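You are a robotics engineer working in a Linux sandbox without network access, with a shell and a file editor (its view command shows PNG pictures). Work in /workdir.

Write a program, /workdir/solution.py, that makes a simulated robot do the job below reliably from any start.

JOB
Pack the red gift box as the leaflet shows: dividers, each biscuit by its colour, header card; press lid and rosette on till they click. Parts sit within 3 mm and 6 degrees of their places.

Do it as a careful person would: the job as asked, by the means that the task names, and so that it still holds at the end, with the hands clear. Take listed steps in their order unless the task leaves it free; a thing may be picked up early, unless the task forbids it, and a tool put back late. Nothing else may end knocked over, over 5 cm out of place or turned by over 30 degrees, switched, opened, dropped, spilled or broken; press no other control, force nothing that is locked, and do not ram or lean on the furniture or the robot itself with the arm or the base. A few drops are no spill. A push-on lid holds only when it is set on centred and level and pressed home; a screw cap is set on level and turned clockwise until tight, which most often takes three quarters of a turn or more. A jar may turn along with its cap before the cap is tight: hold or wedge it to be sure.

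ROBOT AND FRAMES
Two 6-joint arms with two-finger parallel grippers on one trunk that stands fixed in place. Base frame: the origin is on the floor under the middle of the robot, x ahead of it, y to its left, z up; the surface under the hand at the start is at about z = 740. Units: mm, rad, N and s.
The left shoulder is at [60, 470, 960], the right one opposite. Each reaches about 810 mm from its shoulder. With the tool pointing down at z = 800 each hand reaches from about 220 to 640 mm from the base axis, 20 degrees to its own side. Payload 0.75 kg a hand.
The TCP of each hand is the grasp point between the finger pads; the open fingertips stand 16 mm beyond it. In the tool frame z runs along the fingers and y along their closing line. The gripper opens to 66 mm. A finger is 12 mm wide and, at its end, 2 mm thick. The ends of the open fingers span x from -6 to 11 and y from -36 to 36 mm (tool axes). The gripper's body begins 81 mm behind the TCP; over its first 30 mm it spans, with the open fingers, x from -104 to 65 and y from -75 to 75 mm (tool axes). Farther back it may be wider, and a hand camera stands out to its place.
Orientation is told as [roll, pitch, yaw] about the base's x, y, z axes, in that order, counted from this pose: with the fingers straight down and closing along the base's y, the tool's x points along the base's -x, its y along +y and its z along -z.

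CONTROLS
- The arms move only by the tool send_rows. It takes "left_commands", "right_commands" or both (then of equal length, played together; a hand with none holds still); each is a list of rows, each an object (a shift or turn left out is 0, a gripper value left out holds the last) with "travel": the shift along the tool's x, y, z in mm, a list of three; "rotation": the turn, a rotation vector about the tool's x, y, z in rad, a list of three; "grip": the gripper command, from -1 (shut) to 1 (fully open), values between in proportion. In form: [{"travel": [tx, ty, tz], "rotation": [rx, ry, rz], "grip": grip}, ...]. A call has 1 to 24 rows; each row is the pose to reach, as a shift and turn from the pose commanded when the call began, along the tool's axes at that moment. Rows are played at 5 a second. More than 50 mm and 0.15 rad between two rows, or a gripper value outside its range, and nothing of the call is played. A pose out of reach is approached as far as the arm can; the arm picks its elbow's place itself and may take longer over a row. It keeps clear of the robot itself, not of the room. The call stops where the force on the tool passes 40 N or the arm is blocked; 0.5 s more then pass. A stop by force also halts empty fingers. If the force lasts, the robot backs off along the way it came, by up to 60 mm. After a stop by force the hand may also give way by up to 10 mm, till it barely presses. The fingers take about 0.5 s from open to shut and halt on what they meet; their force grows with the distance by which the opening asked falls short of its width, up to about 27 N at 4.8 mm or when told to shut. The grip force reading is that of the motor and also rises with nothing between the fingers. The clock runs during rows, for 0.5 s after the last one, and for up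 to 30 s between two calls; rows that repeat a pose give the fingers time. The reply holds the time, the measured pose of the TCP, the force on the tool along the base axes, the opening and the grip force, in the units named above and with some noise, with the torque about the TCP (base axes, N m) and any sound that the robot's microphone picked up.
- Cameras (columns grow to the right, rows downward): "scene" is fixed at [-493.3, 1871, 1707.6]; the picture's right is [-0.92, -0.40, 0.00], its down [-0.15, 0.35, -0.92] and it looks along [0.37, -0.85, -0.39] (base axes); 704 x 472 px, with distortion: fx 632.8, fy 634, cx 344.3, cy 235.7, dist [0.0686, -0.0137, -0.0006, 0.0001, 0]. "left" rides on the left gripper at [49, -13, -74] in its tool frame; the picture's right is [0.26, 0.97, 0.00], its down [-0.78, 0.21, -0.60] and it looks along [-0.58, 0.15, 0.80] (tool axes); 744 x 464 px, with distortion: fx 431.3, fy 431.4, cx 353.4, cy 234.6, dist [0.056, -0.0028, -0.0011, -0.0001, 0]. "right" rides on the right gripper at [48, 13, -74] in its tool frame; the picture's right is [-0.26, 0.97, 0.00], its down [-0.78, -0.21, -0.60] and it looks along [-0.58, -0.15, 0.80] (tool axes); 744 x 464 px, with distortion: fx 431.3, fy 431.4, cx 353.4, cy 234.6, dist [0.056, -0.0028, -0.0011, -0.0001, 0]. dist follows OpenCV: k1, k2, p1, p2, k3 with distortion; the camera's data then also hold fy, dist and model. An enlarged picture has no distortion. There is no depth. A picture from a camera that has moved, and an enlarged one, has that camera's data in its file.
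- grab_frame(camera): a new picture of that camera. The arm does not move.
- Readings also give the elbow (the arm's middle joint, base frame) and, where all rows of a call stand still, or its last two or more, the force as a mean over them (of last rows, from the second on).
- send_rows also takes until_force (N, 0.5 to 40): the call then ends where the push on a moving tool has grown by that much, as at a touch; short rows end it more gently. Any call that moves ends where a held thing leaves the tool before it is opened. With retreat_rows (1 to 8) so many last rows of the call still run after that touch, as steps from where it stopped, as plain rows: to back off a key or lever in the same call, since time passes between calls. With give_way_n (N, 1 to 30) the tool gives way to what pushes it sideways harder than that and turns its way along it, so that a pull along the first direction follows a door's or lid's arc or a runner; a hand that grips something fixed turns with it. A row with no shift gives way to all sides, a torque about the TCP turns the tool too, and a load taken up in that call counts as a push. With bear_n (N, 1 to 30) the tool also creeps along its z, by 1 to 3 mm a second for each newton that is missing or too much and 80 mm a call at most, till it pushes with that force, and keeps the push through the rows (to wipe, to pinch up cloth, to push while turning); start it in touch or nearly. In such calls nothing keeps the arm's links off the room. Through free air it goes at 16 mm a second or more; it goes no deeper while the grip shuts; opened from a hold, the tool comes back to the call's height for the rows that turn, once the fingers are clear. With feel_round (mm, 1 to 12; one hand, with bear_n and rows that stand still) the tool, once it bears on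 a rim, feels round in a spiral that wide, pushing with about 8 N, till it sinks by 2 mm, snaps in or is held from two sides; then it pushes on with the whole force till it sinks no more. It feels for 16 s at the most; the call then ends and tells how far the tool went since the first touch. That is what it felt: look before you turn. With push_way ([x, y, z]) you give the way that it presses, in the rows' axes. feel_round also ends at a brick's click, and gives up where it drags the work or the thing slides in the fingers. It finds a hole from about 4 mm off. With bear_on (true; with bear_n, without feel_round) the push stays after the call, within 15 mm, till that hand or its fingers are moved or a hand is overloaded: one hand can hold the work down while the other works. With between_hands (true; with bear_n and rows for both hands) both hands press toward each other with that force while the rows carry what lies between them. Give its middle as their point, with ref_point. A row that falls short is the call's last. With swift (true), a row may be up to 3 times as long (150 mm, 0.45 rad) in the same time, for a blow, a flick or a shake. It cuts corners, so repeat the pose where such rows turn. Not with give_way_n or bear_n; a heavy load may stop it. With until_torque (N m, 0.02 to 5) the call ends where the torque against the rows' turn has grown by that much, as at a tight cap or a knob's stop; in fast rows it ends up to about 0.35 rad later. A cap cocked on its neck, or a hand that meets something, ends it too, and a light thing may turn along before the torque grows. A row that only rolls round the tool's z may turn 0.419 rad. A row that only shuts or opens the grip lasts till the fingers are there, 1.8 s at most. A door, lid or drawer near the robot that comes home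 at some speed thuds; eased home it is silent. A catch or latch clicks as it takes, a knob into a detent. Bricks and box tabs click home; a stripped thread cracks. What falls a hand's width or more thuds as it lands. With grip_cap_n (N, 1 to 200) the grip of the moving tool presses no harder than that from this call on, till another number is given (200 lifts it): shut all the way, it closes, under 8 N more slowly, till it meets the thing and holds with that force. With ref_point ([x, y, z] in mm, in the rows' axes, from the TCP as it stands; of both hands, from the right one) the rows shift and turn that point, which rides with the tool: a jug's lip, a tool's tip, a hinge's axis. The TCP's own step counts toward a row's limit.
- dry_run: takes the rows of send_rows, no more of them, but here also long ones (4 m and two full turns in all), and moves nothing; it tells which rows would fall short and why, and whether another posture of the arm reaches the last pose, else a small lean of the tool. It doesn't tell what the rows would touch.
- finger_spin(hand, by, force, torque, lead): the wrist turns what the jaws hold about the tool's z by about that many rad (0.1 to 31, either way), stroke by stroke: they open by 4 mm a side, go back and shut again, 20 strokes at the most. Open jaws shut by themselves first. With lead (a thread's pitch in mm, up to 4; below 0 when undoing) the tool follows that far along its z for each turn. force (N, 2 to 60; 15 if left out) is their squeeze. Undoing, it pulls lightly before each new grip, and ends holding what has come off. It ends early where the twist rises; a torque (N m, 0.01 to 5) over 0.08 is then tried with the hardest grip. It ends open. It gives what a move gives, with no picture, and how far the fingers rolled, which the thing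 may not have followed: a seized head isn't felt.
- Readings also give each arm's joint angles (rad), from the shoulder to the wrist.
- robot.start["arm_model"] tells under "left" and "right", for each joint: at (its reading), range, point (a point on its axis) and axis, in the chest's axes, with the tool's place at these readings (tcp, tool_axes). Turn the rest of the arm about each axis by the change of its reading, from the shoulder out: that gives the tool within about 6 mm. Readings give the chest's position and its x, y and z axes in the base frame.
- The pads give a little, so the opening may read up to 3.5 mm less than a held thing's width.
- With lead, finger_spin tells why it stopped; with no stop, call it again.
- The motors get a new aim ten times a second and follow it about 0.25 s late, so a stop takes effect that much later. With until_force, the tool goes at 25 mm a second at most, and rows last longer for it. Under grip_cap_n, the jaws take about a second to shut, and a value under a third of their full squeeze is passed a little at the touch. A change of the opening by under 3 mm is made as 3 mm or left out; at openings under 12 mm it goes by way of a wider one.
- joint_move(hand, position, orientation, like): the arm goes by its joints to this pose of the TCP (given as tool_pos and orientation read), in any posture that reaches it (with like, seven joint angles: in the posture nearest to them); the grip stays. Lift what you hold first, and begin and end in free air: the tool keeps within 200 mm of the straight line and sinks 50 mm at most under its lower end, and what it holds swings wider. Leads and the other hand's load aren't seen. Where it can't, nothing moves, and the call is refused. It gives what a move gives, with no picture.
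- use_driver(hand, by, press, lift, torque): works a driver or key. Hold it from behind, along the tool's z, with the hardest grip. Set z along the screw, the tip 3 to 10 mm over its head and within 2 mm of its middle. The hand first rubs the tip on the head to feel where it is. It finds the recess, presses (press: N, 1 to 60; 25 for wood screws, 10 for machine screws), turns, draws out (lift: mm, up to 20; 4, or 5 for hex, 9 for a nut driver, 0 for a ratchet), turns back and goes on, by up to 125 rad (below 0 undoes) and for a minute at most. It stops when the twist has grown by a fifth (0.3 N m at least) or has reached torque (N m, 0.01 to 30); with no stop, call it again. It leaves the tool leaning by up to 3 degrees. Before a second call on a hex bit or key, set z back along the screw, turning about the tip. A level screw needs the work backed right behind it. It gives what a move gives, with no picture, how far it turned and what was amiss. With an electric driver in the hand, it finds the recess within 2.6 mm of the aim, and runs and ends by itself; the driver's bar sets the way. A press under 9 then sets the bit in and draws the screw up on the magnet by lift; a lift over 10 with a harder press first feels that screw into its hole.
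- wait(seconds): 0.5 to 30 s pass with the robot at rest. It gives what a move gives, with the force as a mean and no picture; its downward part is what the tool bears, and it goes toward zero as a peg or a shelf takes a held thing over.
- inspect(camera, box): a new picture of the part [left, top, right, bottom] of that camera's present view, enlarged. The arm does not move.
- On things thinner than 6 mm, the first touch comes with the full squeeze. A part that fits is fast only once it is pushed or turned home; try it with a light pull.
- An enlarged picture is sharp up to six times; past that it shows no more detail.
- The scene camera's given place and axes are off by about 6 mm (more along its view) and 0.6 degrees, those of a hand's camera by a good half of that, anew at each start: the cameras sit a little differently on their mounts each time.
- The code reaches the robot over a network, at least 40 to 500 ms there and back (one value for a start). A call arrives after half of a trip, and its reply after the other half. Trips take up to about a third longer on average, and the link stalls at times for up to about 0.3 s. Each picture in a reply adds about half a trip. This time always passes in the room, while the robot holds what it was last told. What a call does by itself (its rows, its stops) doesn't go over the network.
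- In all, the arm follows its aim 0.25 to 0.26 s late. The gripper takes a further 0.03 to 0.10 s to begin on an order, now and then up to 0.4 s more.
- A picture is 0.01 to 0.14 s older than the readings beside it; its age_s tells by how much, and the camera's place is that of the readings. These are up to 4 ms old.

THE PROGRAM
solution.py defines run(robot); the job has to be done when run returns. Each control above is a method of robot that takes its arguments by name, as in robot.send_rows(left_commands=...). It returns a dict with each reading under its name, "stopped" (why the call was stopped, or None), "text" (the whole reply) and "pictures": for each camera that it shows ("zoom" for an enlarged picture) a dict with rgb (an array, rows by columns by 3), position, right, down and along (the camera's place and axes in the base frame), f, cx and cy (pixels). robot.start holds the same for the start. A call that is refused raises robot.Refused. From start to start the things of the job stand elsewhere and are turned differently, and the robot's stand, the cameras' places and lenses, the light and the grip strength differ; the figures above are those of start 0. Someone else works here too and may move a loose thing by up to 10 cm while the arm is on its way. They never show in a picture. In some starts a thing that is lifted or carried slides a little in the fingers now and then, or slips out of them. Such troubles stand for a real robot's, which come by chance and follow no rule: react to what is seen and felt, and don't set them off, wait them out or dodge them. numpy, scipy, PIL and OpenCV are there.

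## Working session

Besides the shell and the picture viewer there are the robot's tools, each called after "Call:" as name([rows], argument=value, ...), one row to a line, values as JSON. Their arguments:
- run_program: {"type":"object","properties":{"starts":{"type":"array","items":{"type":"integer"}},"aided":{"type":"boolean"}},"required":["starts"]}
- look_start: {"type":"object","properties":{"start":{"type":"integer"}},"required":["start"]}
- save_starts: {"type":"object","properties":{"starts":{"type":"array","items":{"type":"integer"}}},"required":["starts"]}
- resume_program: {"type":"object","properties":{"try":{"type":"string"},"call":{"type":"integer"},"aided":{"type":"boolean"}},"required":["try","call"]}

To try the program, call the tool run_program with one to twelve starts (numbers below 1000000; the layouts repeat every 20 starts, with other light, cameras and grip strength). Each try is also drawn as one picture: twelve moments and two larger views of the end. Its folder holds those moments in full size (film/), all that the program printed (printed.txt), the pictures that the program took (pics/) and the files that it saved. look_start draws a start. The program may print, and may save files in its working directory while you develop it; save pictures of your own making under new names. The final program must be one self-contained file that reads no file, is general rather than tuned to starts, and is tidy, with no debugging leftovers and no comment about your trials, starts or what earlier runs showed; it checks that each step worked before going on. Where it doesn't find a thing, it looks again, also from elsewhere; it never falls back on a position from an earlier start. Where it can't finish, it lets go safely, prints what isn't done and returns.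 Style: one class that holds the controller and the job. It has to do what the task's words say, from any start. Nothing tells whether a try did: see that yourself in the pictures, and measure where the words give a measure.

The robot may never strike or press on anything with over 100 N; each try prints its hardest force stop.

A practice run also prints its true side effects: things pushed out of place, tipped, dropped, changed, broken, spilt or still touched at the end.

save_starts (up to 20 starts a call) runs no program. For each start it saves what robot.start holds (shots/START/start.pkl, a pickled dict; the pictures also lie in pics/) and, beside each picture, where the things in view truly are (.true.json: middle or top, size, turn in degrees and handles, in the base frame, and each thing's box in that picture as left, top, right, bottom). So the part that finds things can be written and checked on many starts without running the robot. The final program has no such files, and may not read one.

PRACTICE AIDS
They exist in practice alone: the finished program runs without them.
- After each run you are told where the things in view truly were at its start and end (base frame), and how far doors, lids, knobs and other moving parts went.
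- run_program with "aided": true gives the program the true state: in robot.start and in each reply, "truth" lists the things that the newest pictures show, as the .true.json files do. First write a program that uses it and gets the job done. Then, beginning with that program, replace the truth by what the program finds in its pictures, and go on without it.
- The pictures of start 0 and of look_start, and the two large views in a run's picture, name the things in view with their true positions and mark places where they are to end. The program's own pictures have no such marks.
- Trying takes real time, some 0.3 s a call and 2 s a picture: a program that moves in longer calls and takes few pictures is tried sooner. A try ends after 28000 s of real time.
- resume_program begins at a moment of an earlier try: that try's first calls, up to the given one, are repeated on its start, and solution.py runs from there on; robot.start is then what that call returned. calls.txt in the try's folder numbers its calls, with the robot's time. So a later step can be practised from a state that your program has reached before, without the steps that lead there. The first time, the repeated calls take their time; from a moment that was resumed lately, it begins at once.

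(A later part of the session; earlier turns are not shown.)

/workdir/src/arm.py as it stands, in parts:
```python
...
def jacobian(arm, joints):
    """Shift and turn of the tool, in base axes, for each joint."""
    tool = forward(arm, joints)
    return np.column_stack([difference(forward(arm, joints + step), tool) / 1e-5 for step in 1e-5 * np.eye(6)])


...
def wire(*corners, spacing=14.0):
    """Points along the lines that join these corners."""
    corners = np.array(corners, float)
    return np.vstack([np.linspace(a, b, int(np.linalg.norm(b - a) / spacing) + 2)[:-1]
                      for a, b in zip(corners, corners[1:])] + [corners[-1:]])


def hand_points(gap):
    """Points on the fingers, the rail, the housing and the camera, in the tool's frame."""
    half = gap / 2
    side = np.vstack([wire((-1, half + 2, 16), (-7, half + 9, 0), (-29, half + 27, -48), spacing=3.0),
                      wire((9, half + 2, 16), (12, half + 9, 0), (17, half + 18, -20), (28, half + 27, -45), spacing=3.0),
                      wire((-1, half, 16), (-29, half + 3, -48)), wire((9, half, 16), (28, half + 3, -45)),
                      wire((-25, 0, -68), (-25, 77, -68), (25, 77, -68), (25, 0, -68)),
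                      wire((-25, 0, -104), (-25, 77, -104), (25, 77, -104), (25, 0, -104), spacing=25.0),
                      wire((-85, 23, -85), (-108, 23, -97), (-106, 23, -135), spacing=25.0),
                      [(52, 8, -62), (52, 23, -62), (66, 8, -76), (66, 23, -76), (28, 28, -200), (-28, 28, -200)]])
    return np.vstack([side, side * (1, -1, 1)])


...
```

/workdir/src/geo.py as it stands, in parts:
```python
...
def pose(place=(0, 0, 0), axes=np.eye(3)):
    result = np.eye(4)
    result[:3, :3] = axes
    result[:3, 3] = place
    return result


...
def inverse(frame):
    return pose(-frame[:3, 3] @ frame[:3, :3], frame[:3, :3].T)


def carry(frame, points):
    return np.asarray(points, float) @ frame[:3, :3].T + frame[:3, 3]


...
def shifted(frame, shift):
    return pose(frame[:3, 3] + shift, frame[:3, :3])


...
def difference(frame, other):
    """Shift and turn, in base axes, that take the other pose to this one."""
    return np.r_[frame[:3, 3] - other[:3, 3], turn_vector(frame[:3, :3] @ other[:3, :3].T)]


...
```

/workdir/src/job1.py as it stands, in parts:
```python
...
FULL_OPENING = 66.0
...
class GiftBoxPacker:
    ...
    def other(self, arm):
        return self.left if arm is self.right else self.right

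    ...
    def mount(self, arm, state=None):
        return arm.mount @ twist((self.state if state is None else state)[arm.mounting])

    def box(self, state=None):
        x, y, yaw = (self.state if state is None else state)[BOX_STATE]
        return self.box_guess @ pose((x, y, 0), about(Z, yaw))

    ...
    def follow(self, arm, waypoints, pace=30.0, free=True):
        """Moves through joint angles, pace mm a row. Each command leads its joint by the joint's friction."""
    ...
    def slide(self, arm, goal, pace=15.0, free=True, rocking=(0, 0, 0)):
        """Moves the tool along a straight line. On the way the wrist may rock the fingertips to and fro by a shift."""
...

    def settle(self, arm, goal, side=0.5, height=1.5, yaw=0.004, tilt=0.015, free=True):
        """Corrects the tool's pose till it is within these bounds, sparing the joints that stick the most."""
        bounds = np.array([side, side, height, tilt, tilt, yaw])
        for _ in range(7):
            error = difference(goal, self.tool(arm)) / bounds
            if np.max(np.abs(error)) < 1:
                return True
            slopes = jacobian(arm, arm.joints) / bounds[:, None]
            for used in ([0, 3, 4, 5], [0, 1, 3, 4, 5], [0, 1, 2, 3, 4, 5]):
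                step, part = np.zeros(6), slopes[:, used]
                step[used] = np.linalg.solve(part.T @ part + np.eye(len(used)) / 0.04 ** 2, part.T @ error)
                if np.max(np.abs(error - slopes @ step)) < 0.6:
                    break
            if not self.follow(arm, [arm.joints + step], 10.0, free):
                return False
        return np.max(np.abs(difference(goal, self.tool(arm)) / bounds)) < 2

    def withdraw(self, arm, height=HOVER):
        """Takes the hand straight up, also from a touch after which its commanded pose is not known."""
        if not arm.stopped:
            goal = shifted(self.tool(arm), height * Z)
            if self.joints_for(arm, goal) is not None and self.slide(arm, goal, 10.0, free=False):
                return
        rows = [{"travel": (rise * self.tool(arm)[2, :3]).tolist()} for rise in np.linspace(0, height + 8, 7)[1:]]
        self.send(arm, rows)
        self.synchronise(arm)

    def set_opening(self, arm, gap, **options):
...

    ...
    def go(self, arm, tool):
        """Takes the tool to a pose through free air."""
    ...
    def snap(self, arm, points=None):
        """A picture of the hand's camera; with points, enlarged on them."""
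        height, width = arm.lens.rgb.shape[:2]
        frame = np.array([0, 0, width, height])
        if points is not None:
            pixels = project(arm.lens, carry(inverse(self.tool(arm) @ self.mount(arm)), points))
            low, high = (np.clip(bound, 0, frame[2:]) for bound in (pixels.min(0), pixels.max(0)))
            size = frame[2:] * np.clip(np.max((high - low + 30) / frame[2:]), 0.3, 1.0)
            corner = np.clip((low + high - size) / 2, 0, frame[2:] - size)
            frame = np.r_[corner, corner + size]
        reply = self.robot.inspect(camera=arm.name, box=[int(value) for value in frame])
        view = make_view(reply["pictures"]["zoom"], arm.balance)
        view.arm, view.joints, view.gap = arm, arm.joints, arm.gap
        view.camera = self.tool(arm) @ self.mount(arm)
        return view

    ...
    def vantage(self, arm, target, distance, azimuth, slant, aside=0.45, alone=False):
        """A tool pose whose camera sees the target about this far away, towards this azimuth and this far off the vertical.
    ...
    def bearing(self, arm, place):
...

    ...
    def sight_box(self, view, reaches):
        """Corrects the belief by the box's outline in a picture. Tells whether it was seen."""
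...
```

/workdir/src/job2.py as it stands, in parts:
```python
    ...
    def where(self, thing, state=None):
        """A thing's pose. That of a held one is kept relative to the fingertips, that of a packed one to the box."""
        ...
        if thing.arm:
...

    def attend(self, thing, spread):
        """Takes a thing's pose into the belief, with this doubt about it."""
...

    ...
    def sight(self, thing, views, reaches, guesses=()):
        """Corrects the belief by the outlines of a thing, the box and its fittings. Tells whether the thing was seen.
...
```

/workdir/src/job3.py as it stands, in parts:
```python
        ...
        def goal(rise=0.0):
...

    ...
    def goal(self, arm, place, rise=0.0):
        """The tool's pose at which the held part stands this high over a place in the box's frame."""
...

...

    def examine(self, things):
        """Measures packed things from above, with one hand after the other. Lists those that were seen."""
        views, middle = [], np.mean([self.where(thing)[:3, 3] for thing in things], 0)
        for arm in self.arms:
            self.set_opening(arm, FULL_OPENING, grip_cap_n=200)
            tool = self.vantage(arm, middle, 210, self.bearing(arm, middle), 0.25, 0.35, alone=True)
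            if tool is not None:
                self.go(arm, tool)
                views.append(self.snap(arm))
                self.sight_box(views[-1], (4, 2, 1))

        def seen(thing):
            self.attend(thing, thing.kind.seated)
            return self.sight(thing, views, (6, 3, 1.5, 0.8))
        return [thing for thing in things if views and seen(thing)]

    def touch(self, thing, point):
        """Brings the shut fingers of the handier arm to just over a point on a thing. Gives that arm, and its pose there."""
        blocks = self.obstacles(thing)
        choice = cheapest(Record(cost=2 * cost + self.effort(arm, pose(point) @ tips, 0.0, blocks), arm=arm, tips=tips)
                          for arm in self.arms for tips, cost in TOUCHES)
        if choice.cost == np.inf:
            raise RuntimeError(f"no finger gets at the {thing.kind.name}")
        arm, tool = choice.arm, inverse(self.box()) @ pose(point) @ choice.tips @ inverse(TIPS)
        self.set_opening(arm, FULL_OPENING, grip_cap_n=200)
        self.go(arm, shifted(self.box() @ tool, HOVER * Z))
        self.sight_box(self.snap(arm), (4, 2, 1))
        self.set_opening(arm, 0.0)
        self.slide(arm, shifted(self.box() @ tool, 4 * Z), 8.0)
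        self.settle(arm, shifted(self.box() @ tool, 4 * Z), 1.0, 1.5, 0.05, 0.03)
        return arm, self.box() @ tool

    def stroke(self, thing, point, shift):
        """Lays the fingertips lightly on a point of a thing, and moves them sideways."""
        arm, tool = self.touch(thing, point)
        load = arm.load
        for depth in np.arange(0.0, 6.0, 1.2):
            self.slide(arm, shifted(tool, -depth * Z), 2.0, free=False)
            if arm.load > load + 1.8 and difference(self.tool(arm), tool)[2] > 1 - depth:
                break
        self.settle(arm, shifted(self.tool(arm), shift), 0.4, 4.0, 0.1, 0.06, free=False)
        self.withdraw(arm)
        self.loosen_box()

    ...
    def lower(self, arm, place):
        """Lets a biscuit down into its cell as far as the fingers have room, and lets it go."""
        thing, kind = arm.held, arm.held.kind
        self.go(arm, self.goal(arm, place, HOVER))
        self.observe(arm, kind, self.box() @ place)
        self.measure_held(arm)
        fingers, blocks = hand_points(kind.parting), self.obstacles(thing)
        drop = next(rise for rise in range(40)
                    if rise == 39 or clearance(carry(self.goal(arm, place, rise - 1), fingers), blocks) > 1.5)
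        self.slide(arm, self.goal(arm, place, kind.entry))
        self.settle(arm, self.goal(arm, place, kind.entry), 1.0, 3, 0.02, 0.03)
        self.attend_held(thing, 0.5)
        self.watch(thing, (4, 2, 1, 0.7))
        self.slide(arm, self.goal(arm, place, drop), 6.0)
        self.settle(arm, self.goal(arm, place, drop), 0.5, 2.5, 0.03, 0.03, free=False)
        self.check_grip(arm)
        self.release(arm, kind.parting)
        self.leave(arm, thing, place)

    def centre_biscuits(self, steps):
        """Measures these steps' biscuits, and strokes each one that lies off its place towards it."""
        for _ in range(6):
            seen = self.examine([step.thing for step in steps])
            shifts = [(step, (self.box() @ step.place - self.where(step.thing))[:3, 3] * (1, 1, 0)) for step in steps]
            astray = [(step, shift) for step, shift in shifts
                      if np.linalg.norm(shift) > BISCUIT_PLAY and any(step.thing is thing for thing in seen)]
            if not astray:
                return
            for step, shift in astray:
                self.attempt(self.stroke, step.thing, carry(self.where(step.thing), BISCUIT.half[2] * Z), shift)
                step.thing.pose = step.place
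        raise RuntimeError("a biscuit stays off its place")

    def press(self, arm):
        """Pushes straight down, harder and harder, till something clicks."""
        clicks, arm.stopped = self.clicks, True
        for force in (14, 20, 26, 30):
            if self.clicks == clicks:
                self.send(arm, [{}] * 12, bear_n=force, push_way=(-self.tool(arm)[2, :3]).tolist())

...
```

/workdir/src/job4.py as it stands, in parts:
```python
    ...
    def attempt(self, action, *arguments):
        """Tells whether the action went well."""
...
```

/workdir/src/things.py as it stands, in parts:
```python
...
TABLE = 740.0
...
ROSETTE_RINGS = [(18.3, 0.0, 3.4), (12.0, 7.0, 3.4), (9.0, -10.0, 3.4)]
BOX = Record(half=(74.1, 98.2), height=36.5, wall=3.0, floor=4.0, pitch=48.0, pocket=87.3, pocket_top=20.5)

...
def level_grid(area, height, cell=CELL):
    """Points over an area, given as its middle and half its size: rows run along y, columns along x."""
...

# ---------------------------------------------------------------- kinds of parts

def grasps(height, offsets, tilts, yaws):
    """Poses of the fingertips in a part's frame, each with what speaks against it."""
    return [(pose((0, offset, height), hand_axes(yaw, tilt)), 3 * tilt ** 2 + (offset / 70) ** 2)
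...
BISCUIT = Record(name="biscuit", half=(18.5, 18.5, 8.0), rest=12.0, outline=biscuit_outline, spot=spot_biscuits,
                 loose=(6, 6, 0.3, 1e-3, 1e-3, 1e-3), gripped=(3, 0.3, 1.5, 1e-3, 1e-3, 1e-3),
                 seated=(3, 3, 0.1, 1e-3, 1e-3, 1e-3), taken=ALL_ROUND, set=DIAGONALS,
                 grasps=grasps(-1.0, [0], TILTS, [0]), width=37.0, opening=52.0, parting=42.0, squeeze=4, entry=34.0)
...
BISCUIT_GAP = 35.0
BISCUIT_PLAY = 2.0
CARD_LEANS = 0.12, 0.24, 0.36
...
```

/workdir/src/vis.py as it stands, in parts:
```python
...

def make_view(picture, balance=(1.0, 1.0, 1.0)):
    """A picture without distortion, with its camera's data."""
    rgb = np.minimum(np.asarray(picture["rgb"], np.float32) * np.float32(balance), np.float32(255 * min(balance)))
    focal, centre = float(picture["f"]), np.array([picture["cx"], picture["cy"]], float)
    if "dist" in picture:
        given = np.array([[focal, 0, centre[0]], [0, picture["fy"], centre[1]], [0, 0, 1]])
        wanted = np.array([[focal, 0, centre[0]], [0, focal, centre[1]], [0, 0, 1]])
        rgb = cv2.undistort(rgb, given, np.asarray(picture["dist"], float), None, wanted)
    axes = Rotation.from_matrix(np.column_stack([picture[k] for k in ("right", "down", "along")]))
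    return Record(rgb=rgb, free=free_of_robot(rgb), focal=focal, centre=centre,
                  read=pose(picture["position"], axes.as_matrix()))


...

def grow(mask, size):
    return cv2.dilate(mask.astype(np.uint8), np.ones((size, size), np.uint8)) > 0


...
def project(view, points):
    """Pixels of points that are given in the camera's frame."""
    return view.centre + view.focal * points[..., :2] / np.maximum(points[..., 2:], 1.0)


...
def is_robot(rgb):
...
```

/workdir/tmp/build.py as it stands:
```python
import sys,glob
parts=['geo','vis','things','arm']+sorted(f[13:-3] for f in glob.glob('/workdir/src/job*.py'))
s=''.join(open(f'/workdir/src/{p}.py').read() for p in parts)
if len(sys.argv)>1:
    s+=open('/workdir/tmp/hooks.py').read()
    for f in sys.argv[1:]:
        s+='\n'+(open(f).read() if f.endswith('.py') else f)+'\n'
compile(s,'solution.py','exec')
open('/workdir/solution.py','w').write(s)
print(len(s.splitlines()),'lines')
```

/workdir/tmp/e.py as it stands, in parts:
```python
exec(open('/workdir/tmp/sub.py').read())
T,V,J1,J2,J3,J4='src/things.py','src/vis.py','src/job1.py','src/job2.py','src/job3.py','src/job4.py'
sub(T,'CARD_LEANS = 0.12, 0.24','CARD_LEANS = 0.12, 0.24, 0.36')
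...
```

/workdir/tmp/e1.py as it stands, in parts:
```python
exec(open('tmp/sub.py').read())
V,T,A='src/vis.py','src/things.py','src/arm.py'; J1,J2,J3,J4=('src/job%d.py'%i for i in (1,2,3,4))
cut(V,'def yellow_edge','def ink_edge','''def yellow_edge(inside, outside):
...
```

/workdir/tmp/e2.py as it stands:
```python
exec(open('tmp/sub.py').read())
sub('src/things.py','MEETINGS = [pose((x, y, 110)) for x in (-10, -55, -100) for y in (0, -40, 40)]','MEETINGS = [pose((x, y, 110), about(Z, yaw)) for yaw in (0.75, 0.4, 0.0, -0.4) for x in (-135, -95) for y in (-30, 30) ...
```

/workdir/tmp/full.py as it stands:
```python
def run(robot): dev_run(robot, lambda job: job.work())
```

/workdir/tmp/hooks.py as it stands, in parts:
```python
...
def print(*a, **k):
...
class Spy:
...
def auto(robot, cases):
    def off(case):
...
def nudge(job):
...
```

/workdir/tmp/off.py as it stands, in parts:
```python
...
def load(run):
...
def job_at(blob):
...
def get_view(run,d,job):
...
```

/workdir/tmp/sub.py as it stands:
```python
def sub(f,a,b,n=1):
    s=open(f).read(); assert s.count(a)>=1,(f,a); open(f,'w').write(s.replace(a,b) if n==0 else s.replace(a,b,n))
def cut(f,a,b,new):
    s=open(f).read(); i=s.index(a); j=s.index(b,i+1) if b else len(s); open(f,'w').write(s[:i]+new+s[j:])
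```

```bash
cd /workdir; cat > tmp/e3.py <<'E'
exec(open('tmp/sub.py').read())
sub('src/things.py','''

# ---------------------------------------------------------------- kinds of parts
''','''

def spot_hole(views, place):
    """The middle of a biscuit that lies near this place, by the shade in its hole; or None."""
    points = level_grid((place[:2], (20, 20)), place[2] - TABLE + 6.5, 0.4)
    radius = np.linalg.norm(points[..., :2] - place[:2], axis=-1)
    hole, ring = radius < 5, np.abs(radius - 9.5) < 2.5
    scores = [cv2.filter2D(np.log(np.minimum(rgb[..., 1], np.median(rgb[ring, 1])) + 10), -1, ring / ring.sum() - hole / hole.sum())
              for rgb, counts in (plan_view(view, points) for view in views) if counts[radius < 15].mean() > 0.95]
    score = np.mean(scores, 0) * (radius < 8) if scores else 0 * radius
    return np.r_[points[np.unravel_index(score.argmax(), score.shape)][:2], place[2]] if score.max() > 0.2 else None


# ---------------------------------------------------------------- kinds of parts
''')
sub('src/things.py','BISCUIT_PLAY = 2.0','BISCUIT_PLAY = 2.2')
cut('src/job3.py','    def examine(','    def touch(','''    def examine(self, things):
        """Measures packed things from above, with one hand after the other. Lists those that were seen."""
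        views, middle = [], np.mean([self.where(thing)[:3, 3] for thing in things], 0)
        for arm in self.arms:
            self.set_opening(arm, FULL_OPENING, grip_cap_n=200)
            tool = self.vantage(arm, middle, 200 + 8 * len(things), self.bearing(arm, middle), 0.25, 0.42, alone=True)
            if tool is not None:
                self.go(arm, tool)
                views.append(self.snap(arm))
                self.sight_box(views[-1], (4, 2, 1))

        def seen(thing):
            if thing.kind is not BISCUIT:
                self.attend(thing, thing.kind.seated)
                return self.sight(thing, views, (6, 3, 1.5, 0.8))
            place = spot_hole(views, self.where(thing)[:3, 3])
            if place is not None:
                thing.pose = pose(carry(inverse(self.box()), place), thing.pose[:3, :3])
                self.attend(thing, np.multiply(BISCUIT.seated, 0.2))
                self.sight(thing, views, (1.5, 0.8))
            return place is not None
        return [thing for thing in things if views and seen(thing)]

''')
sub('src/job3.py','''        self.settle(arm, shifted(self.tool(arm), shift), 0.4, 4.0, 0.1, 0.06, free=False)
''','''        goal = shifted(self.tool(arm), shift - 2 * Z)
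        for _ in range(3):
            if np.linalg.norm(difference(goal, self.tool(arm))[:2]) > 0.8:
                self.slide(arm, goal, 1.0, free=False)
''')
cut('src/job3.py','    def centre_biscuits(','    def press(','''    def centre_biscuits(self, steps):
        """Measures these steps' biscuits, and strokes each one that lies off its place towards it."""
        def shift(step):
            return (self.box() @ step.place - self.where(step.thing))[:3, 3] * (1, 1, 0)

        for _ in range(8):
            seen = [id(thing) for thing in self.examine([step.thing for step in steps])]
            steps = [step for step in steps if id(step.thing) not in seen or np.linalg.norm(shift(step)) > BISCUIT_PLAY]
            if not steps:
                return
            for step in steps:
                if id(step.thing) in seen:
                    self.attempt(self.stroke, step.thing, carry(self.where(step.thing), BISCUIT.half[2] * Z), shift(step))
                    step.thing.pose = step.place
        raise RuntimeError("a biscuit is not seen to lie in its place")

''')
sub('src/job3.py','''        self.slide(arm, self.goal(arm, place, drop), 6.0)
        self.settle(arm, self.goal(arm, place, drop), 0.5, 2.5, 0.03, 0.03, free=False)
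''','''        for _ in range(4):
            self.slide(arm, self.goal(arm, place, drop), 6.0)
            if self.settle(arm, self.goal(arm, place, drop), 0.5, 2.5, 0.03, 0.03, free=False):
                break
            self.slide(arm, self.goal(arm, place, kind.entry), 6.0)
        else:
            raise RuntimeError("the biscuit cannot be held over its place")
''')
cut('src/job1.py','    def settle(','    def withdraw(','''    def settle(self, arm, goal, side=0.5, height=1.5, yaw=0.004, tilt=0.015, free=True):
        """Corrects the tool's pose till it is within these bounds. Joints that stick are spared, or else pushed harder."""
        bounds, lag = np.array([side, side, height, tilt, tilt, yaw]), np.zeros(6)
        for _ in range(7):
            error = difference(goal, self.tool(arm)) / bounds
            if np.max(np.abs(error)) < 1:
                return True
            slopes = jacobian(arm, arm.joints) / bounds[:, None]
            for used in ([0, 3, 4, 5], [0, 1, 3, 4, 5], [0, 1, 2, 3, 4, 5]):
                step, part = np.zeros(6), slopes[:, used]
                step[used] = np.linalg.solve(part.T @ part + np.eye(len(used)) / 0.04 ** 2, part.T @ error)
                if np.max(np.abs(error - slopes @ step)) < 0.6:
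                    break
            aim = arm.joints + step + STICKING * np.clip(lag, -0.006, 0.006) * (lag * step > 0)
            if not self.follow(arm, [aim], 10.0, free):
                return False
            lag = (aim - arm.joints) * (step != 0)
        return np.max(np.abs(difference(goal, self.tool(arm)) / bounds)) < 2

''')
sub('src/arm.py','SAG = ','STICKING = np.array([0.3, 0.6, 0.3, 0.0, 0.0, 0.0])\nSAG = ')
E
python tmp/e3.py; cat > tmp/exp.py <<'E'
def strokes(job):
    rng=np.random.default_rng(1)
    B=[s for s in job.steps if s.kind is BISCUIT]
    nudge(job)
    print('---- random strokes')
    for s in (B[0],B[2],B[7],B[9],B[5],B[10]):
        job.examine([s.thing]); a=rng.uniform(0,6.28); d=3*np.array([np.cos(a),np.sin(a),0])
        job.stroke(s.thing,carry(job.where(s.thing),8*Z),d); s.thing.pose=s.place
        job.attempt(job.centre_biscuits,[s])
def run(robot): auto(robot, [('031_start20','step16',strokes)])
E
python tmp/build.py tmp/exp.py
```

```text
2067 lines
```

Call:
resume_program(try="031_start20", call=711, aided=true)

```text
start 20: the program ran to its end; ended at 2328 s after 402 calls; force stops 0; side effects: none; picture: runs/035_start20/film.png
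truly, at the start (base frame, mm): long divider middle [364.0, -300.0, 762.0], turned -90.0 degrees; long divider middle [396.0, -300.0, 762.0], turned -90.0 degrees; short divider middle [268.0, -300.0, 762.0], turned -90.0 degrees; short divider middle [300.0, -300.0, 762.0], turned -90.0 degrees; short divider middle [332.0, -300.0, 762.0], turned -90.0 degrees; iced biscuit middle [391.0, 292.0, 752.0], turned -143.0 degrees; iced biscuit middle [314.0, 166.0, 752.0], turned -48.0 degrees; iced biscuit middle [318.0, 232.0, 752.0], turned -31.0 degrees; iced biscuit middle [331.0, 367.0, 752.0], turned 30.0 degrees; iced biscuit middle [387.0, 227.0, 752.0], turned 22.0 degrees; iced biscuit middle [397.0, 358.0, 752.0], turned 159.0 degrees; iced biscuit middle [325.0, 298.0, 752.0], turned -50.0 degrees; iced biscuit middle [451.0, 220.0, 752.0], turned -97.0 degrees; iced biscuit middle [459.0, 284.0, 752.0], turned 123.0 degrees; iced biscuit middle [377.0, 158.0, 752.0], turned -117.0 degrees; iced biscuit middle [445.0, 152.0, 752.0], turned -125.0 degrees
truly, at the end (base frame, mm): long divider middle [465.0, -53.0, 758.0], turned -90.0 degrees; long divider middle [417.0, -55.0, 758.0], turned -90.0 degrees; short divider middle [441.0, -102.0, 758.0], turned -177.0 degrees; short divider middle [441.0, -54.0, 758.0], turned -177.0 degrees; short divider middle [441.0, -6.0, 758.0], turned -178.0 degrees; iced biscuit middle [393.0, 18.0, 752.0], turned -158.0 degrees; iced biscuit middle [394.0, -30.0, 752.0], turned -48.0 degrees; iced biscuit middle [489.0, 20.0, 752.0], turned -30.0 degrees; iced biscuit middle [490.0, -29.0, 752.0], turned 121.0 degrees; iced biscuit middle [489.0, -125.0, 752.0], turned -24.0 degrees; iced biscuit middle [440.0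, -29.0, 752.0], turned 129.0 degrees; iced biscuit middle [440.0, -76.0, 752.0], turned 59.0 degrees; iced biscuit middle [442.0, -125.0, 752.0], turned -7.0 degrees; iced biscuit middle [394.0, -125.0, 752.0], turned -28.0 degrees; iced biscuit middle [490.0, -77.0, 752.0], turned -50.0 degrees; iced biscuit middle [442.0, 18.0, 752.0], turned -112.0 degrees
('031_start20', 'step16') off 0.4
```

```bash
cd /workdir; cat runs/035*/dev.txt | grep "EXAM\|STROKE\|---\|Trouble\|Error\|call.*stopped" | sed 's/|.*\] TRUE/TRUE/' | cut -c1-100
```

```text
   EXAM brown False [1.7 -1.8 0.0 TRUE [1.2 0.1 0.0] 1.2
   EXAM pink True [0.8 -0.7 -0.1 TRUE [0.1 0.1 0.0] 0.1
   EXAM pink True [0.6 -0.6 -0.0 TRUE [48.2 1.9 0.0] 48.2
   EXAM green True [-0.2 1.0 -0.1 TRUE [0.1 1.0 0.0] 1.0
   EXAM green True [1.0 1.0 0.1 TRUE [0.2 1.9 0.0] 1.9
   EXAM white True [0.4 1.4 -0.0 TRUE [0.1 1.9 0.0] 1.9
   EXAM brown False [1.7 -1.8 0.0 TRUE [1.1 0.1 0.0] 1.1
   EXAM brown False [1.7 -1.8 0.0 TRUE [1.1 0.0 0.0] 1.1
   EXAM brown False [1.7 -1.8 0.0 TRUE [1.0 0.0 0.0] 1.0
   EXAM brown False [1.7 -1.8 0.0 TRUE [1.0 0.0 0.0] 1.0
   EXAM brown False [1.7 -1.8 0.0 TRUE [1.0 0.0 0.0] 1.0
   EXAM brown False [1.7 -1.8 0.0 TRUE [1.0 -0.0 0.0] 1.0
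   EXAM brown False [1.7 -1.8 0.0 TRUE [1.0 -0.0 0.0] 1.0
Trouble: a biscuit is not seen to lie in its place
   EXAM green True [-0.3 0.9 -0.0 TRUE [-1.0 1.0 0.0] 1.4
   EXAM white True [-0.3 0.3 -0.0 TRUE [0.0 1.0 0.0] 1.0
   EXAM white True [-0.4 1.1 -0.0 TRUE [-1.0 2.0 0.0] 2.2
   EXAM brown True [-1.7 2.8 0.0 TRUE [-2.0 2.0 0.0] 2.8
   EXAM brown True [-0.7 2.8 0.1 TRUE [-1.0 4.0 0.0] 4.1
   EXAM pink True [-0.4 1.6 0.1 TRUE [0.0 1.0 0.0] 1.0
   STROKE brown [ 1.68 -2.8  -0.  ] 11
   STROKE brown [ 0.68 -2.81 -0.  ] 15
   EXAM brown True [-1.6 3.0 0.0 TRUE [-2.1 2.0 0.0] 2.9
   EXAM brown True [-1.1 1.1 0.0 TRUE [-1.0 1.9 0.0] 2.2
   STROKE brown [ 1.6  -2.98 -0.  ] 11
   EXAM brown True [-1.9 2.1 0.0 TRUE [-1.9 1.0 0.0] 2.2
   STROKE brown [ 1.86 -2.12 -0.  ] 12
   EXAM brown True [0.2 1.6 0.0 TRUE [1.0 1.0 0.0] 1.4
---- random strokes
   EXAM brown False [1.7 -1.8 0.0 TRUE [1.0 -0.0 0.0] 1.0
   STROKE brown [-2.99 -0.22  0.  ] 16
   EXAM brown False [0.0 0.0 0.0 TRUE [-0.1 -0.0 0.0] 0.1
   EXAM brown False [0.0 0.0 0.0 TRUE [-0.0 -0.0 0.0] 0.0
   EXAM brown True [-0.1 -1.1 -0.0 TRUE [0.0 0.0 0.0] 0.0
   EXAM green True [-1.1 0.5 -0.0 TRUE [-1.0 0.0 0.0] 1.0
   STROKE green [ 2.85 -0.93  0.  ] 17
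   EXAM green True [1.5 -0.7 -0.0 TRUE [2.0 -1.0 0.0] 2.2
   EXAM brown True [0.3 1.4 0.0 TRUE [1.0 1.0 0.0] 1.4
   STROKE brown [1.85 2.36 0.  ] 14
   EXAM brown True [2.3 3.5 0.0 TRUE [2.0 3.0 0.0] 3.6
   STROKE brown [-2.28 -3.55 -0.  ] 13
   EXAM brown True [0.4 1.4 0.0 TRUE [1.0 1.0 0.0] 1.4
   EXAM white True [0.3 1.7 -0.0 TRUE [-0.0 2.0 0.0] 2.0
   STROKE white [ 2.84 -0.96  0.  ] 10
   EXAM white True [2.8 0.3 0.0 TRUE [3.0 1.0 0.0] 3.2
   STROKE white [-2.79 -0.35 -0.  ] 12
   EXAM white True [1.6 0.7 -0.0 TRUE [1.0 1.0 0.0] 1.4
   EXAM green True [-0.2 0.7 -0.1 TRUE [0.0 1.0 0.0] 1.0
   STROKE green [-1.13  2.78  0.  ] 13
   EXAM green True [-0.4 0.6 -0.0 TRUE [-0.9 1.0 0.0] 1.4
   EXAM brown True [-1.3 1.5 0.0 TRUE [-1.0 1.9 0.0] 2.2
   STROKE brown [-2.66  1.39  0.  ] 12
   EXAM brown True [-2.7 2.0 0.0 TRUE [-2.0 3.0 0.0] 3.6
   STROKE brown [ 2.67 -2.04 -0.  ] 16
   EXAM brown True [-0.3 0.4 0.0 TRUE [1.0 0.9 0.0] 1.4
```

```bash
cd /workdir; python - <<'E'
exec(open('tmp/off.py').read())
run='035_start20'; V,M=load(run); ims=[]
for n in (0,1,2,3):
    job=job_at(V[n]['state']); v=get_view(run,V[n],job); im=v.rgb.copy(); im[v.free<0.5]=im[v.free<0.5]*0.5+(0,0,120); ims.append(np.clip(im,0,255).astype(np.uint8)[::-1,::-1,::-1])
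cv2.imwrite('tmp/a.jpg',np.vstack([np.hstack(ims[:2]),np.hstack(ims[2:])]))
E
```

```text
(no output)
```

View /workdir/tmp/a.jpg

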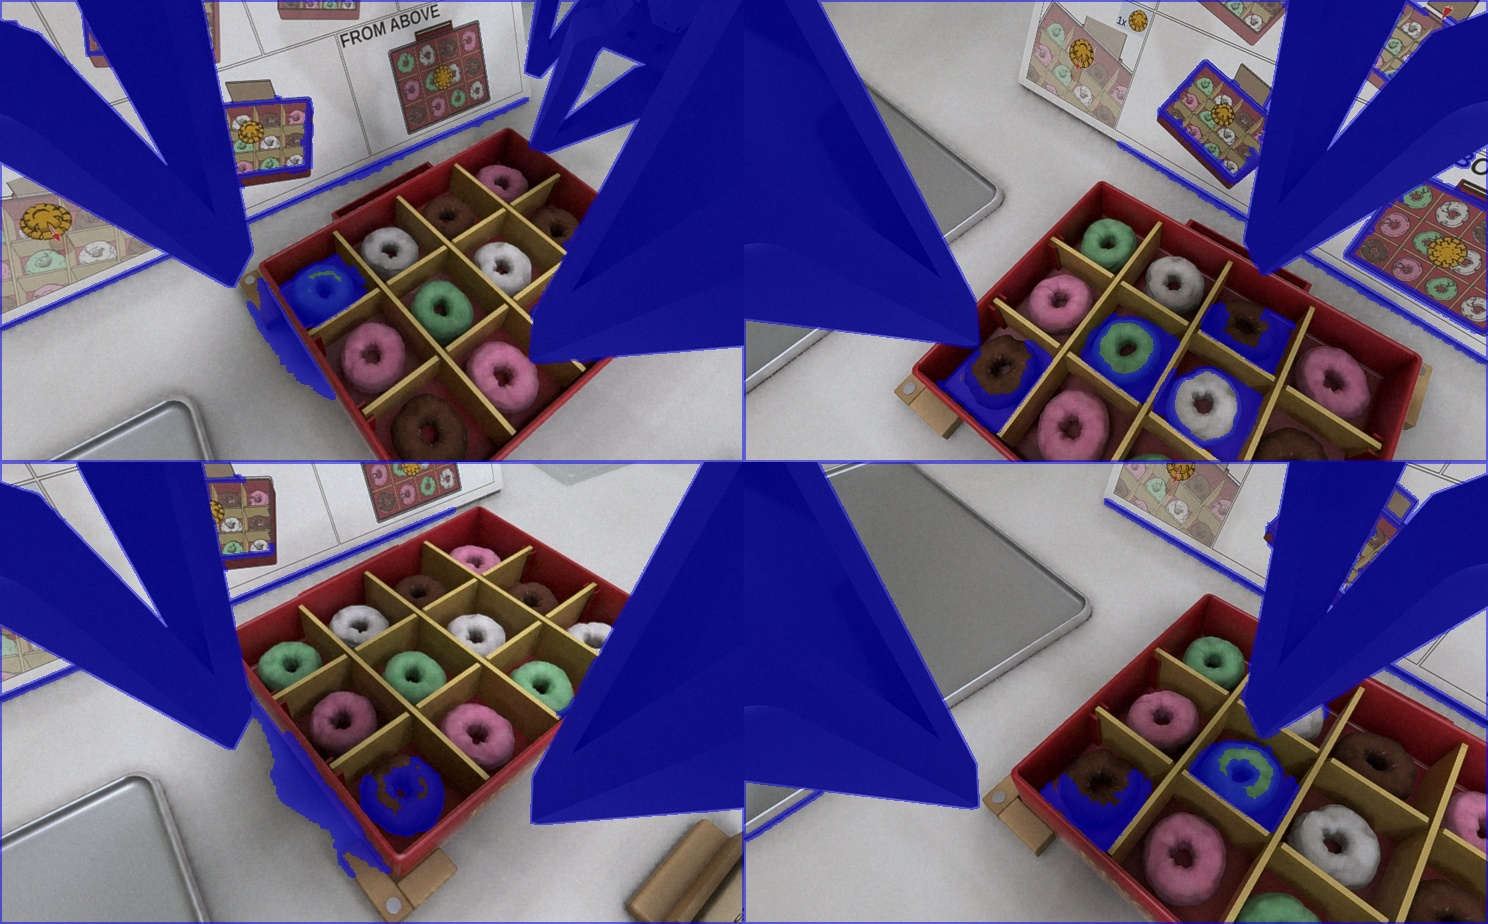

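```bash
cd /workdir; python - <<'E'
exec(open('tmp/off.py').read())
rows=[]
for s in range(40):
    st=pickle.load(open(f'shots/{s}/start.pkl','rb'))
    for n in ('left','right'):
        rgb=np.asarray(st['pictures'][n]['rgb'],float); top=rgb.max(-1)
        rows.append((np.percentile(top,15),np.percentile(top,25),np.percentile(top,70),np.mean(rgb.min(-1)>250),s,n[0]))
rows.sort()
print(' '.join('%d%s:%d/%d/%d/%.2f'%(r[4],r[5],*r[:4]) for r in rows[:6]+rows[36:42]+rows[-14:]))
ims=[np.asarray(pickle.load(open(f'shots/{r[4]}/start.pkl','rb'))['pictures']['left' if r[5]=='l' else 'right']['rgb'])[::-1,::-1,::-1] for r in rows[-3:]+rows[:1]]
cv2.imwrite('tmp/a.jpg',np.vstack([np.hstack(ims[:2]),np.hstack(ims[2:])]))
E
ls runs | grep start22
```

```text
15l:26/36/149/0.00 30r:27/38/157/0.00 39l:28/36/177/0.00 13r:28/37/168/0.00 24r:28/38/155/0.00 36l:28/38/161/0.00 39r:35/46/192/0.00 11r:35/46/199/0.00 29l:35/47/182/0.03 10l:35/53/194/0.00 13l:35/55/193/0.02 12l:36/42/197/0.00 27l:42/54/228/0.06 30l:42/55/223/0.04 28r:42/57/221/0.00 21r:42/59/209/0.00 1l:43/59/247/0.17 23l:43/61/233/0.09 19l:44/57/239/0.00 19r:45/62/224/0.00 8r:46/57/255/0.18 31r:47/64/232/0.00 25l:49/60/241/0.05 25r:50/68/239/0.00 0r:51/70/245/0.07 22r:86/108/255/0.51
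029_start22
```

View /workdir/tmp/a.jpg

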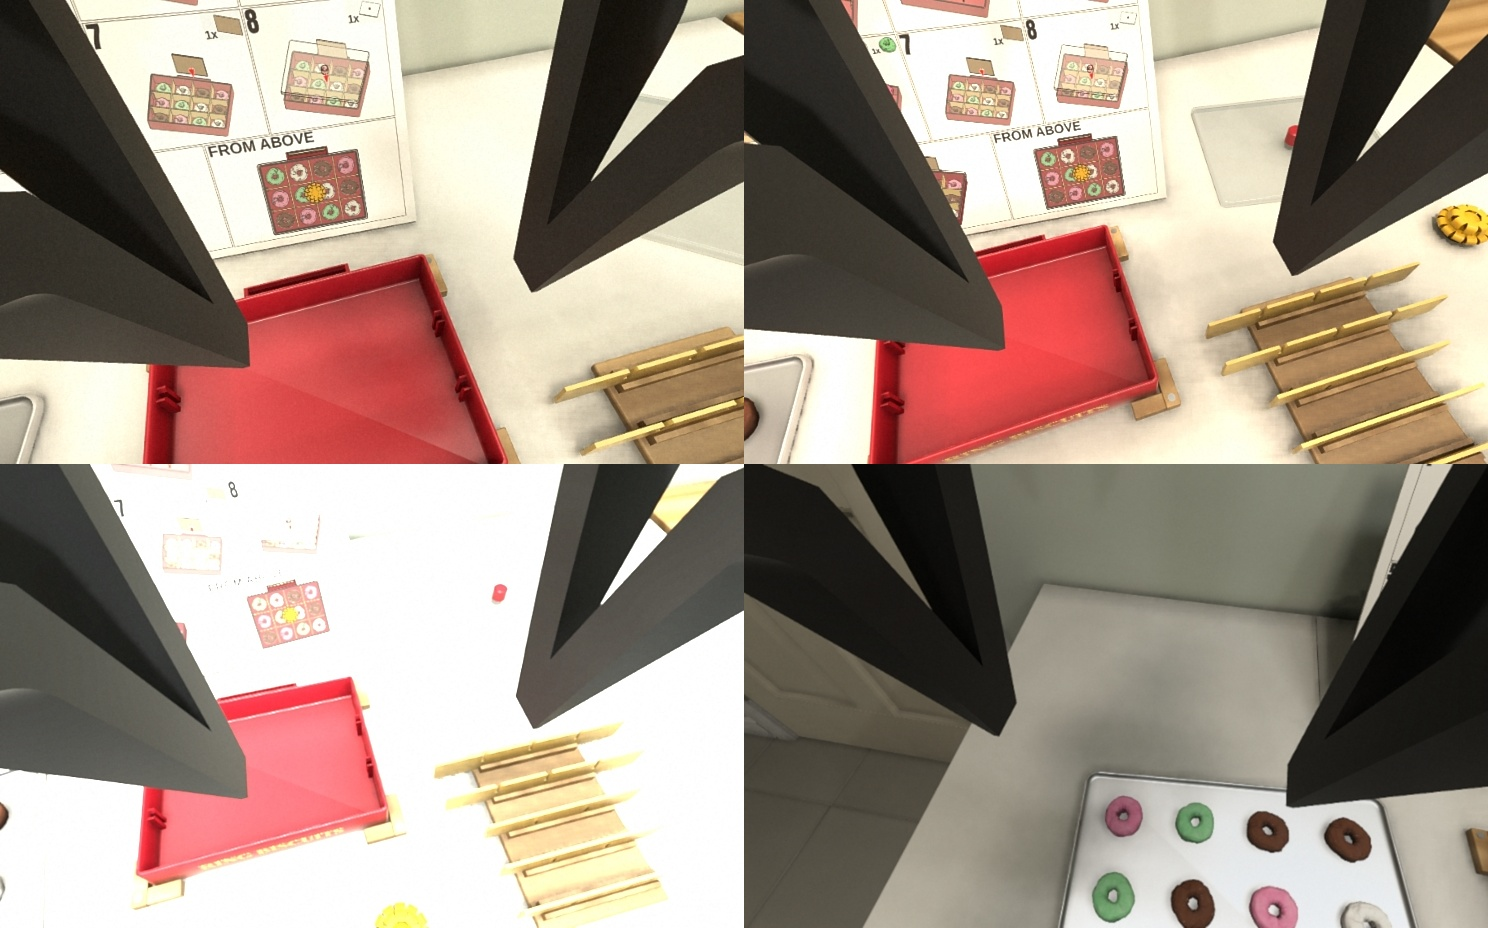

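```bash
cd /workdir; cat > tmp/e4.py <<'E'
exec(open('tmp/sub.py').read())
sub('src/vis.py','''def make_view(picture, balance=(1.0, 1.0, 1.0)):
    """A picture without distortion, with its camera's data."""''','''def make_view(picture, balance=(1.0, 1.0, 1.0), fingers=()):
    """A picture without distortion, with its camera's data. Each finger is a set of points in the camera's frame."""''')
cut('src/vis.py','    return Record(rgb=rgb, free=','def grow(','''    view = Record(rgb=rgb, focal=focal, centre=centre, read=pose(picture["position"], axes.as_matrix()))
    view.free = free_of_robot(view, fingers)
    return view


def free_of_robot(view, fingers):
    """One where the picture shows neither its margin, nor a finger, nor a large dark patch that reaches in; else zero."""
    hidden = np.zeros(view.rgb.shape[:2], np.uint8)
    for points in fingers:
        cv2.fillConvexPoly(hidden, cv2.convexHull(project(view, points).astype(np.int32)), 1)
    hidden = grow(hidden, 9)
    _, labels, stats, _ = cv2.connectedComponentsWithStats((is_robot(view.rgb) & ~hidden).astype(np.uint8))
    reaching = np.setdiff1d(np.r_[labels[[0, -1]].ravel(), labels[:, [0, -1]].ravel()], 0)
    patches = np.isin(labels, reaching[stats[reaching, cv2.CC_STAT_AREA] > 1000])
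    return np.pad(~(hidden | grow(patches, 5))[2:-2, 2:-2], 2).astype(np.float32)


''')
sub('src/arm.py','''def hand_points(gap):
    """Points on the fingers, the rail, the housing and the camera, in the tool's frame."""
    half = gap / 2
    side = np.vstack([wire((-1, half + 2, 16), (-7, half + 9, 0), (-29, half + 27, -48), spacing=3.0),
                      wire((9, half + 2, 16), (12, half + 9, 0), (17, half + 18, -20), (28, half + 27, -45), spacing=3.0),
                      wire((-1, half, 16), (-29, half + 3, -48)), wire((9, half, 16), (28, half + 3, -45)),
                      wire((-25, 0, -68),''','''def finger_points(gap):
    """Points on the finger at the tool's +y, in the tool's frame."""
    return np.vstack([wire((-1, 2, 16), (-7, 9, 0), (-29, 27, -48), spacing=3.0),
                      wire((9, 2, 16), (12, 9, 0), (17, 18, -20), (28, 27, -45), spacing=3.0),
                      wire((-1, 0, 16), (-29, 3, -48)), wire((9, 0, 16), (28, 3, -45))]) + gap / 2 * Y


def hand_points(gap):
    """Points on the fingers, the rail, the housing and the camera, in the tool's frame."""
    side = np.vstack([finger_points(gap), wire((-25, 0, -68),''')
sub('src/job1.py','''        view = make_view(reply["pictures"]["zoom"], arm.balance)
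''','''        fingers = [carry(inverse(self.mount(arm)), finger_points(arm.gap) * (1, side, 1)) for side in (1, -1)]
        view = make_view(reply["pictures"]["zoom"], arm.balance, fingers)
''')
sub('tmp/off.py',"free=free_of_robot(rgb),","")
sub('tmp/off.py',"    return v\n","    v.free=free_of_robot(v,[carry(inverse(job.mount(v.arm)),finger_points(v.gap)*(1,s,1)) for s in (1,-1)]); return v\n")
E
python tmp/e4.py; python - <<'E'
exec(open('tmp/off.py').read())
ims=[]
for run,n in (('035_start20',0),('035_start20',3),('031_start3',16),('031_start3',24)):
    V,M=load(run); job=job_at(V[n]['state']); v=get_view(run,V[n],job); im=v.rgb.copy(); im[v.free<0.5]=im[v.free<0.5]*0.7+(0,0,90); ims.append(np.clip(im,0,255).astype(np.uint8)[::-1,::-1,::-1])
cv2.imwrite('tmp/a.jpg',np.vstack([np.hstack(ims[:2]),np.hstack(ims[2:])]))
E
```

```text
(no output)
```

View /workdir/tmp/a.jpg

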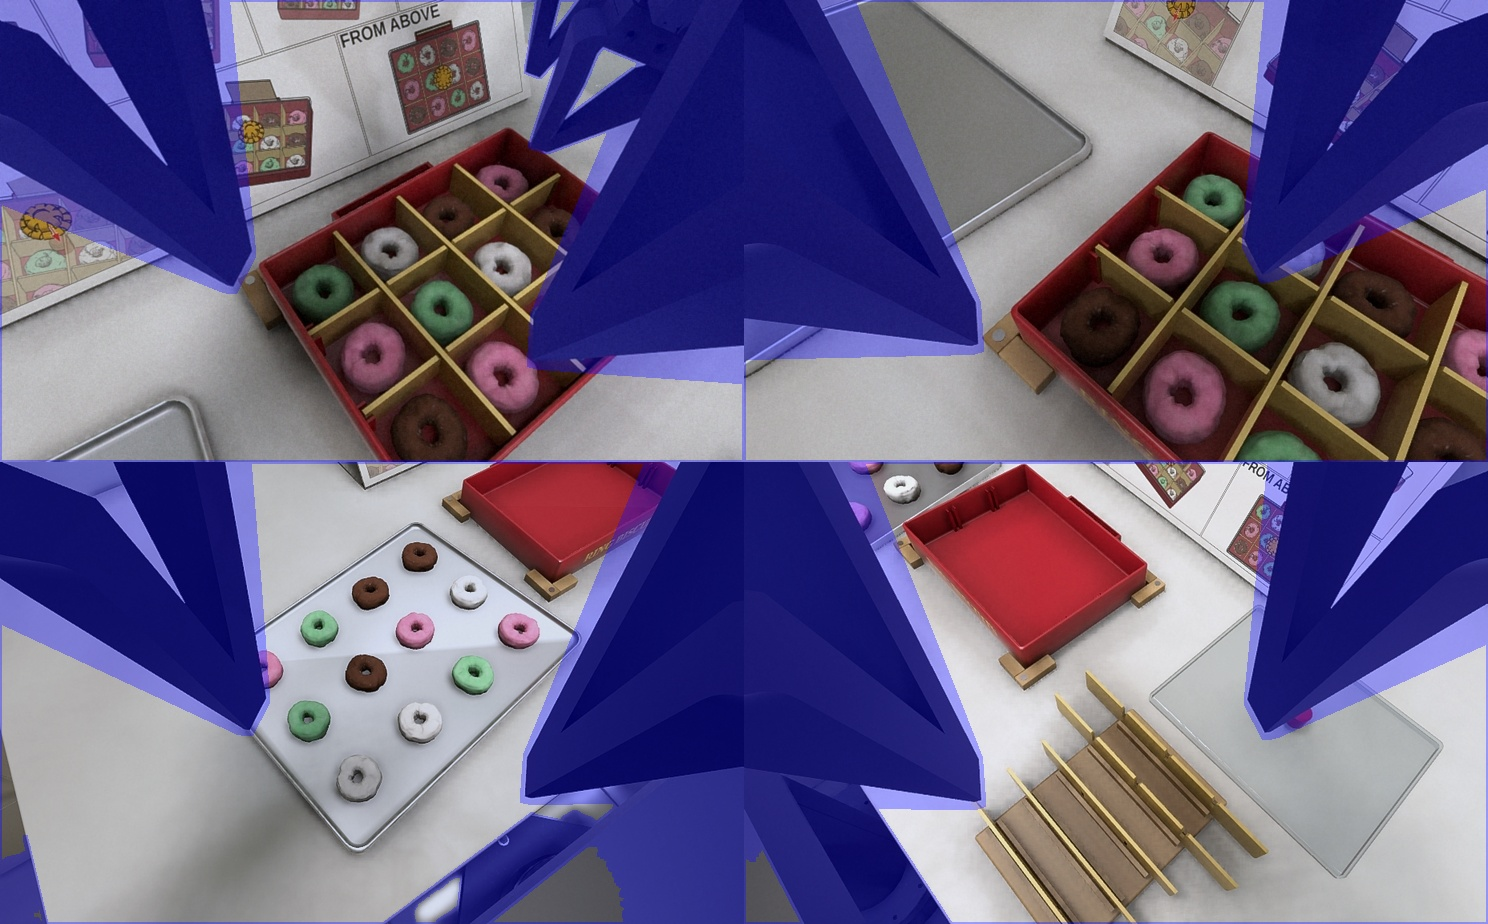

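```bash
cd /workdir; cat > tmp/e5.py <<'E'
exec(open('tmp/sub.py').read())
cut('src/arm.py','def finger_points(gap):','wire((-25, 0, -68),','''def hand_points(gap):
    """Points on the fingers, the rail, the housing and the camera, in the tool's frame."""
    half = gap / 2
    side = np.vstack([wire((-1, half + 2, 16), (-7, half + 9, 0), (-29, half + 27, -48), spacing=3.0),
                      wire((9, half + 2, 16), (12, half + 9, 0), (17, half + 18, -20), (28, half + 27, -45), spacing=3.0),
                      wire((-1, half, 16), (-29, half + 3, -48)), wire((9, half, 16), (28, half + 3, -45)),
                      ''')
sub('src/things.py','BOX = Record(','FINGER = np.array([(-1, 0, 16), (8, 0, 16), (-1, 2, 16), (9, 2, 16), (-25, 6, -48), (-25, 26, -48), (21, 28, -45), (18, 8, -45)])\nBOX = Record(')
sub('src/job1.py','finger_points(arm.gap) * (1, side, 1)','(FINGER + arm.gap / 2 * Y) * (1, side, 1)')
sub('tmp/off.py','finger_points(v.gap)*','(FINGER+v.gap/2*Y)*')
E
python tmp/e5.py; python - <<'E'
exec(open('tmp/off.py').read())
ims=[]
for run,n in (('031_start3',16),('031_start3',24)):
    V,M=load(run); job=job_at(V[n]['state']); v=get_view(run,V[n],job); im=v.rgb.copy(); im[v.free<0.5]=im[v.free<0.5]*0.7+(0,0,90); ims.append(np.clip(im,0,255).astype(np.uint8)[::-1,::-1,::-1])
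cv2.imwrite('tmp/a.jpg',np.hstack(ims[:2]))
E
```

```text
(no output)
```

View /workdir/tmp/a.jpg

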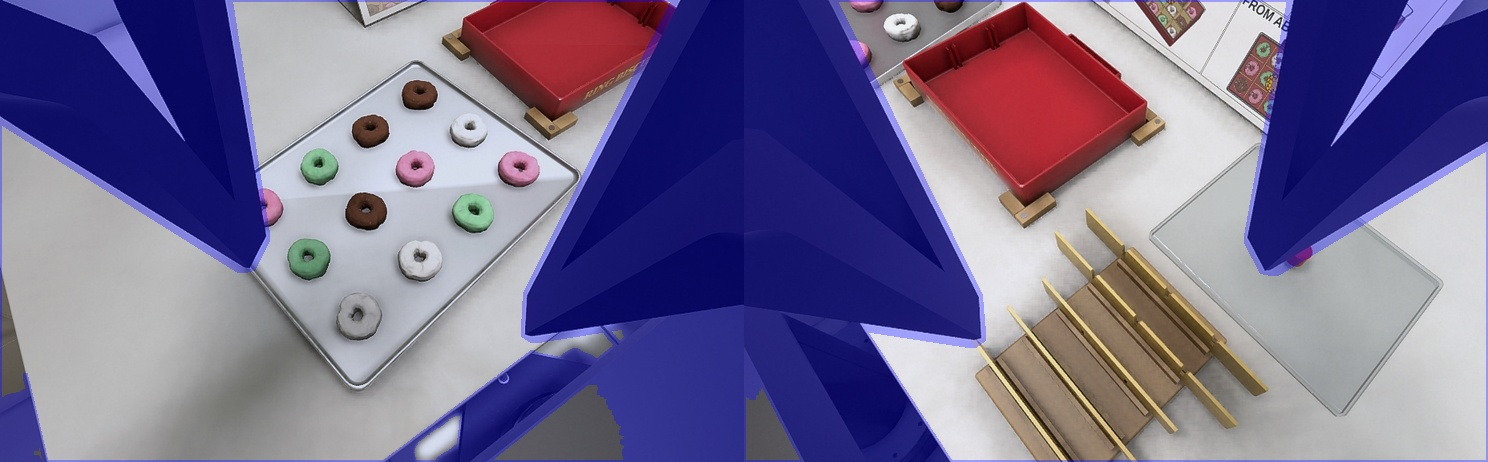

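```bash
cd /workdir; python tmp/build.py tmp/full.py
```

```text
2066 lines
```

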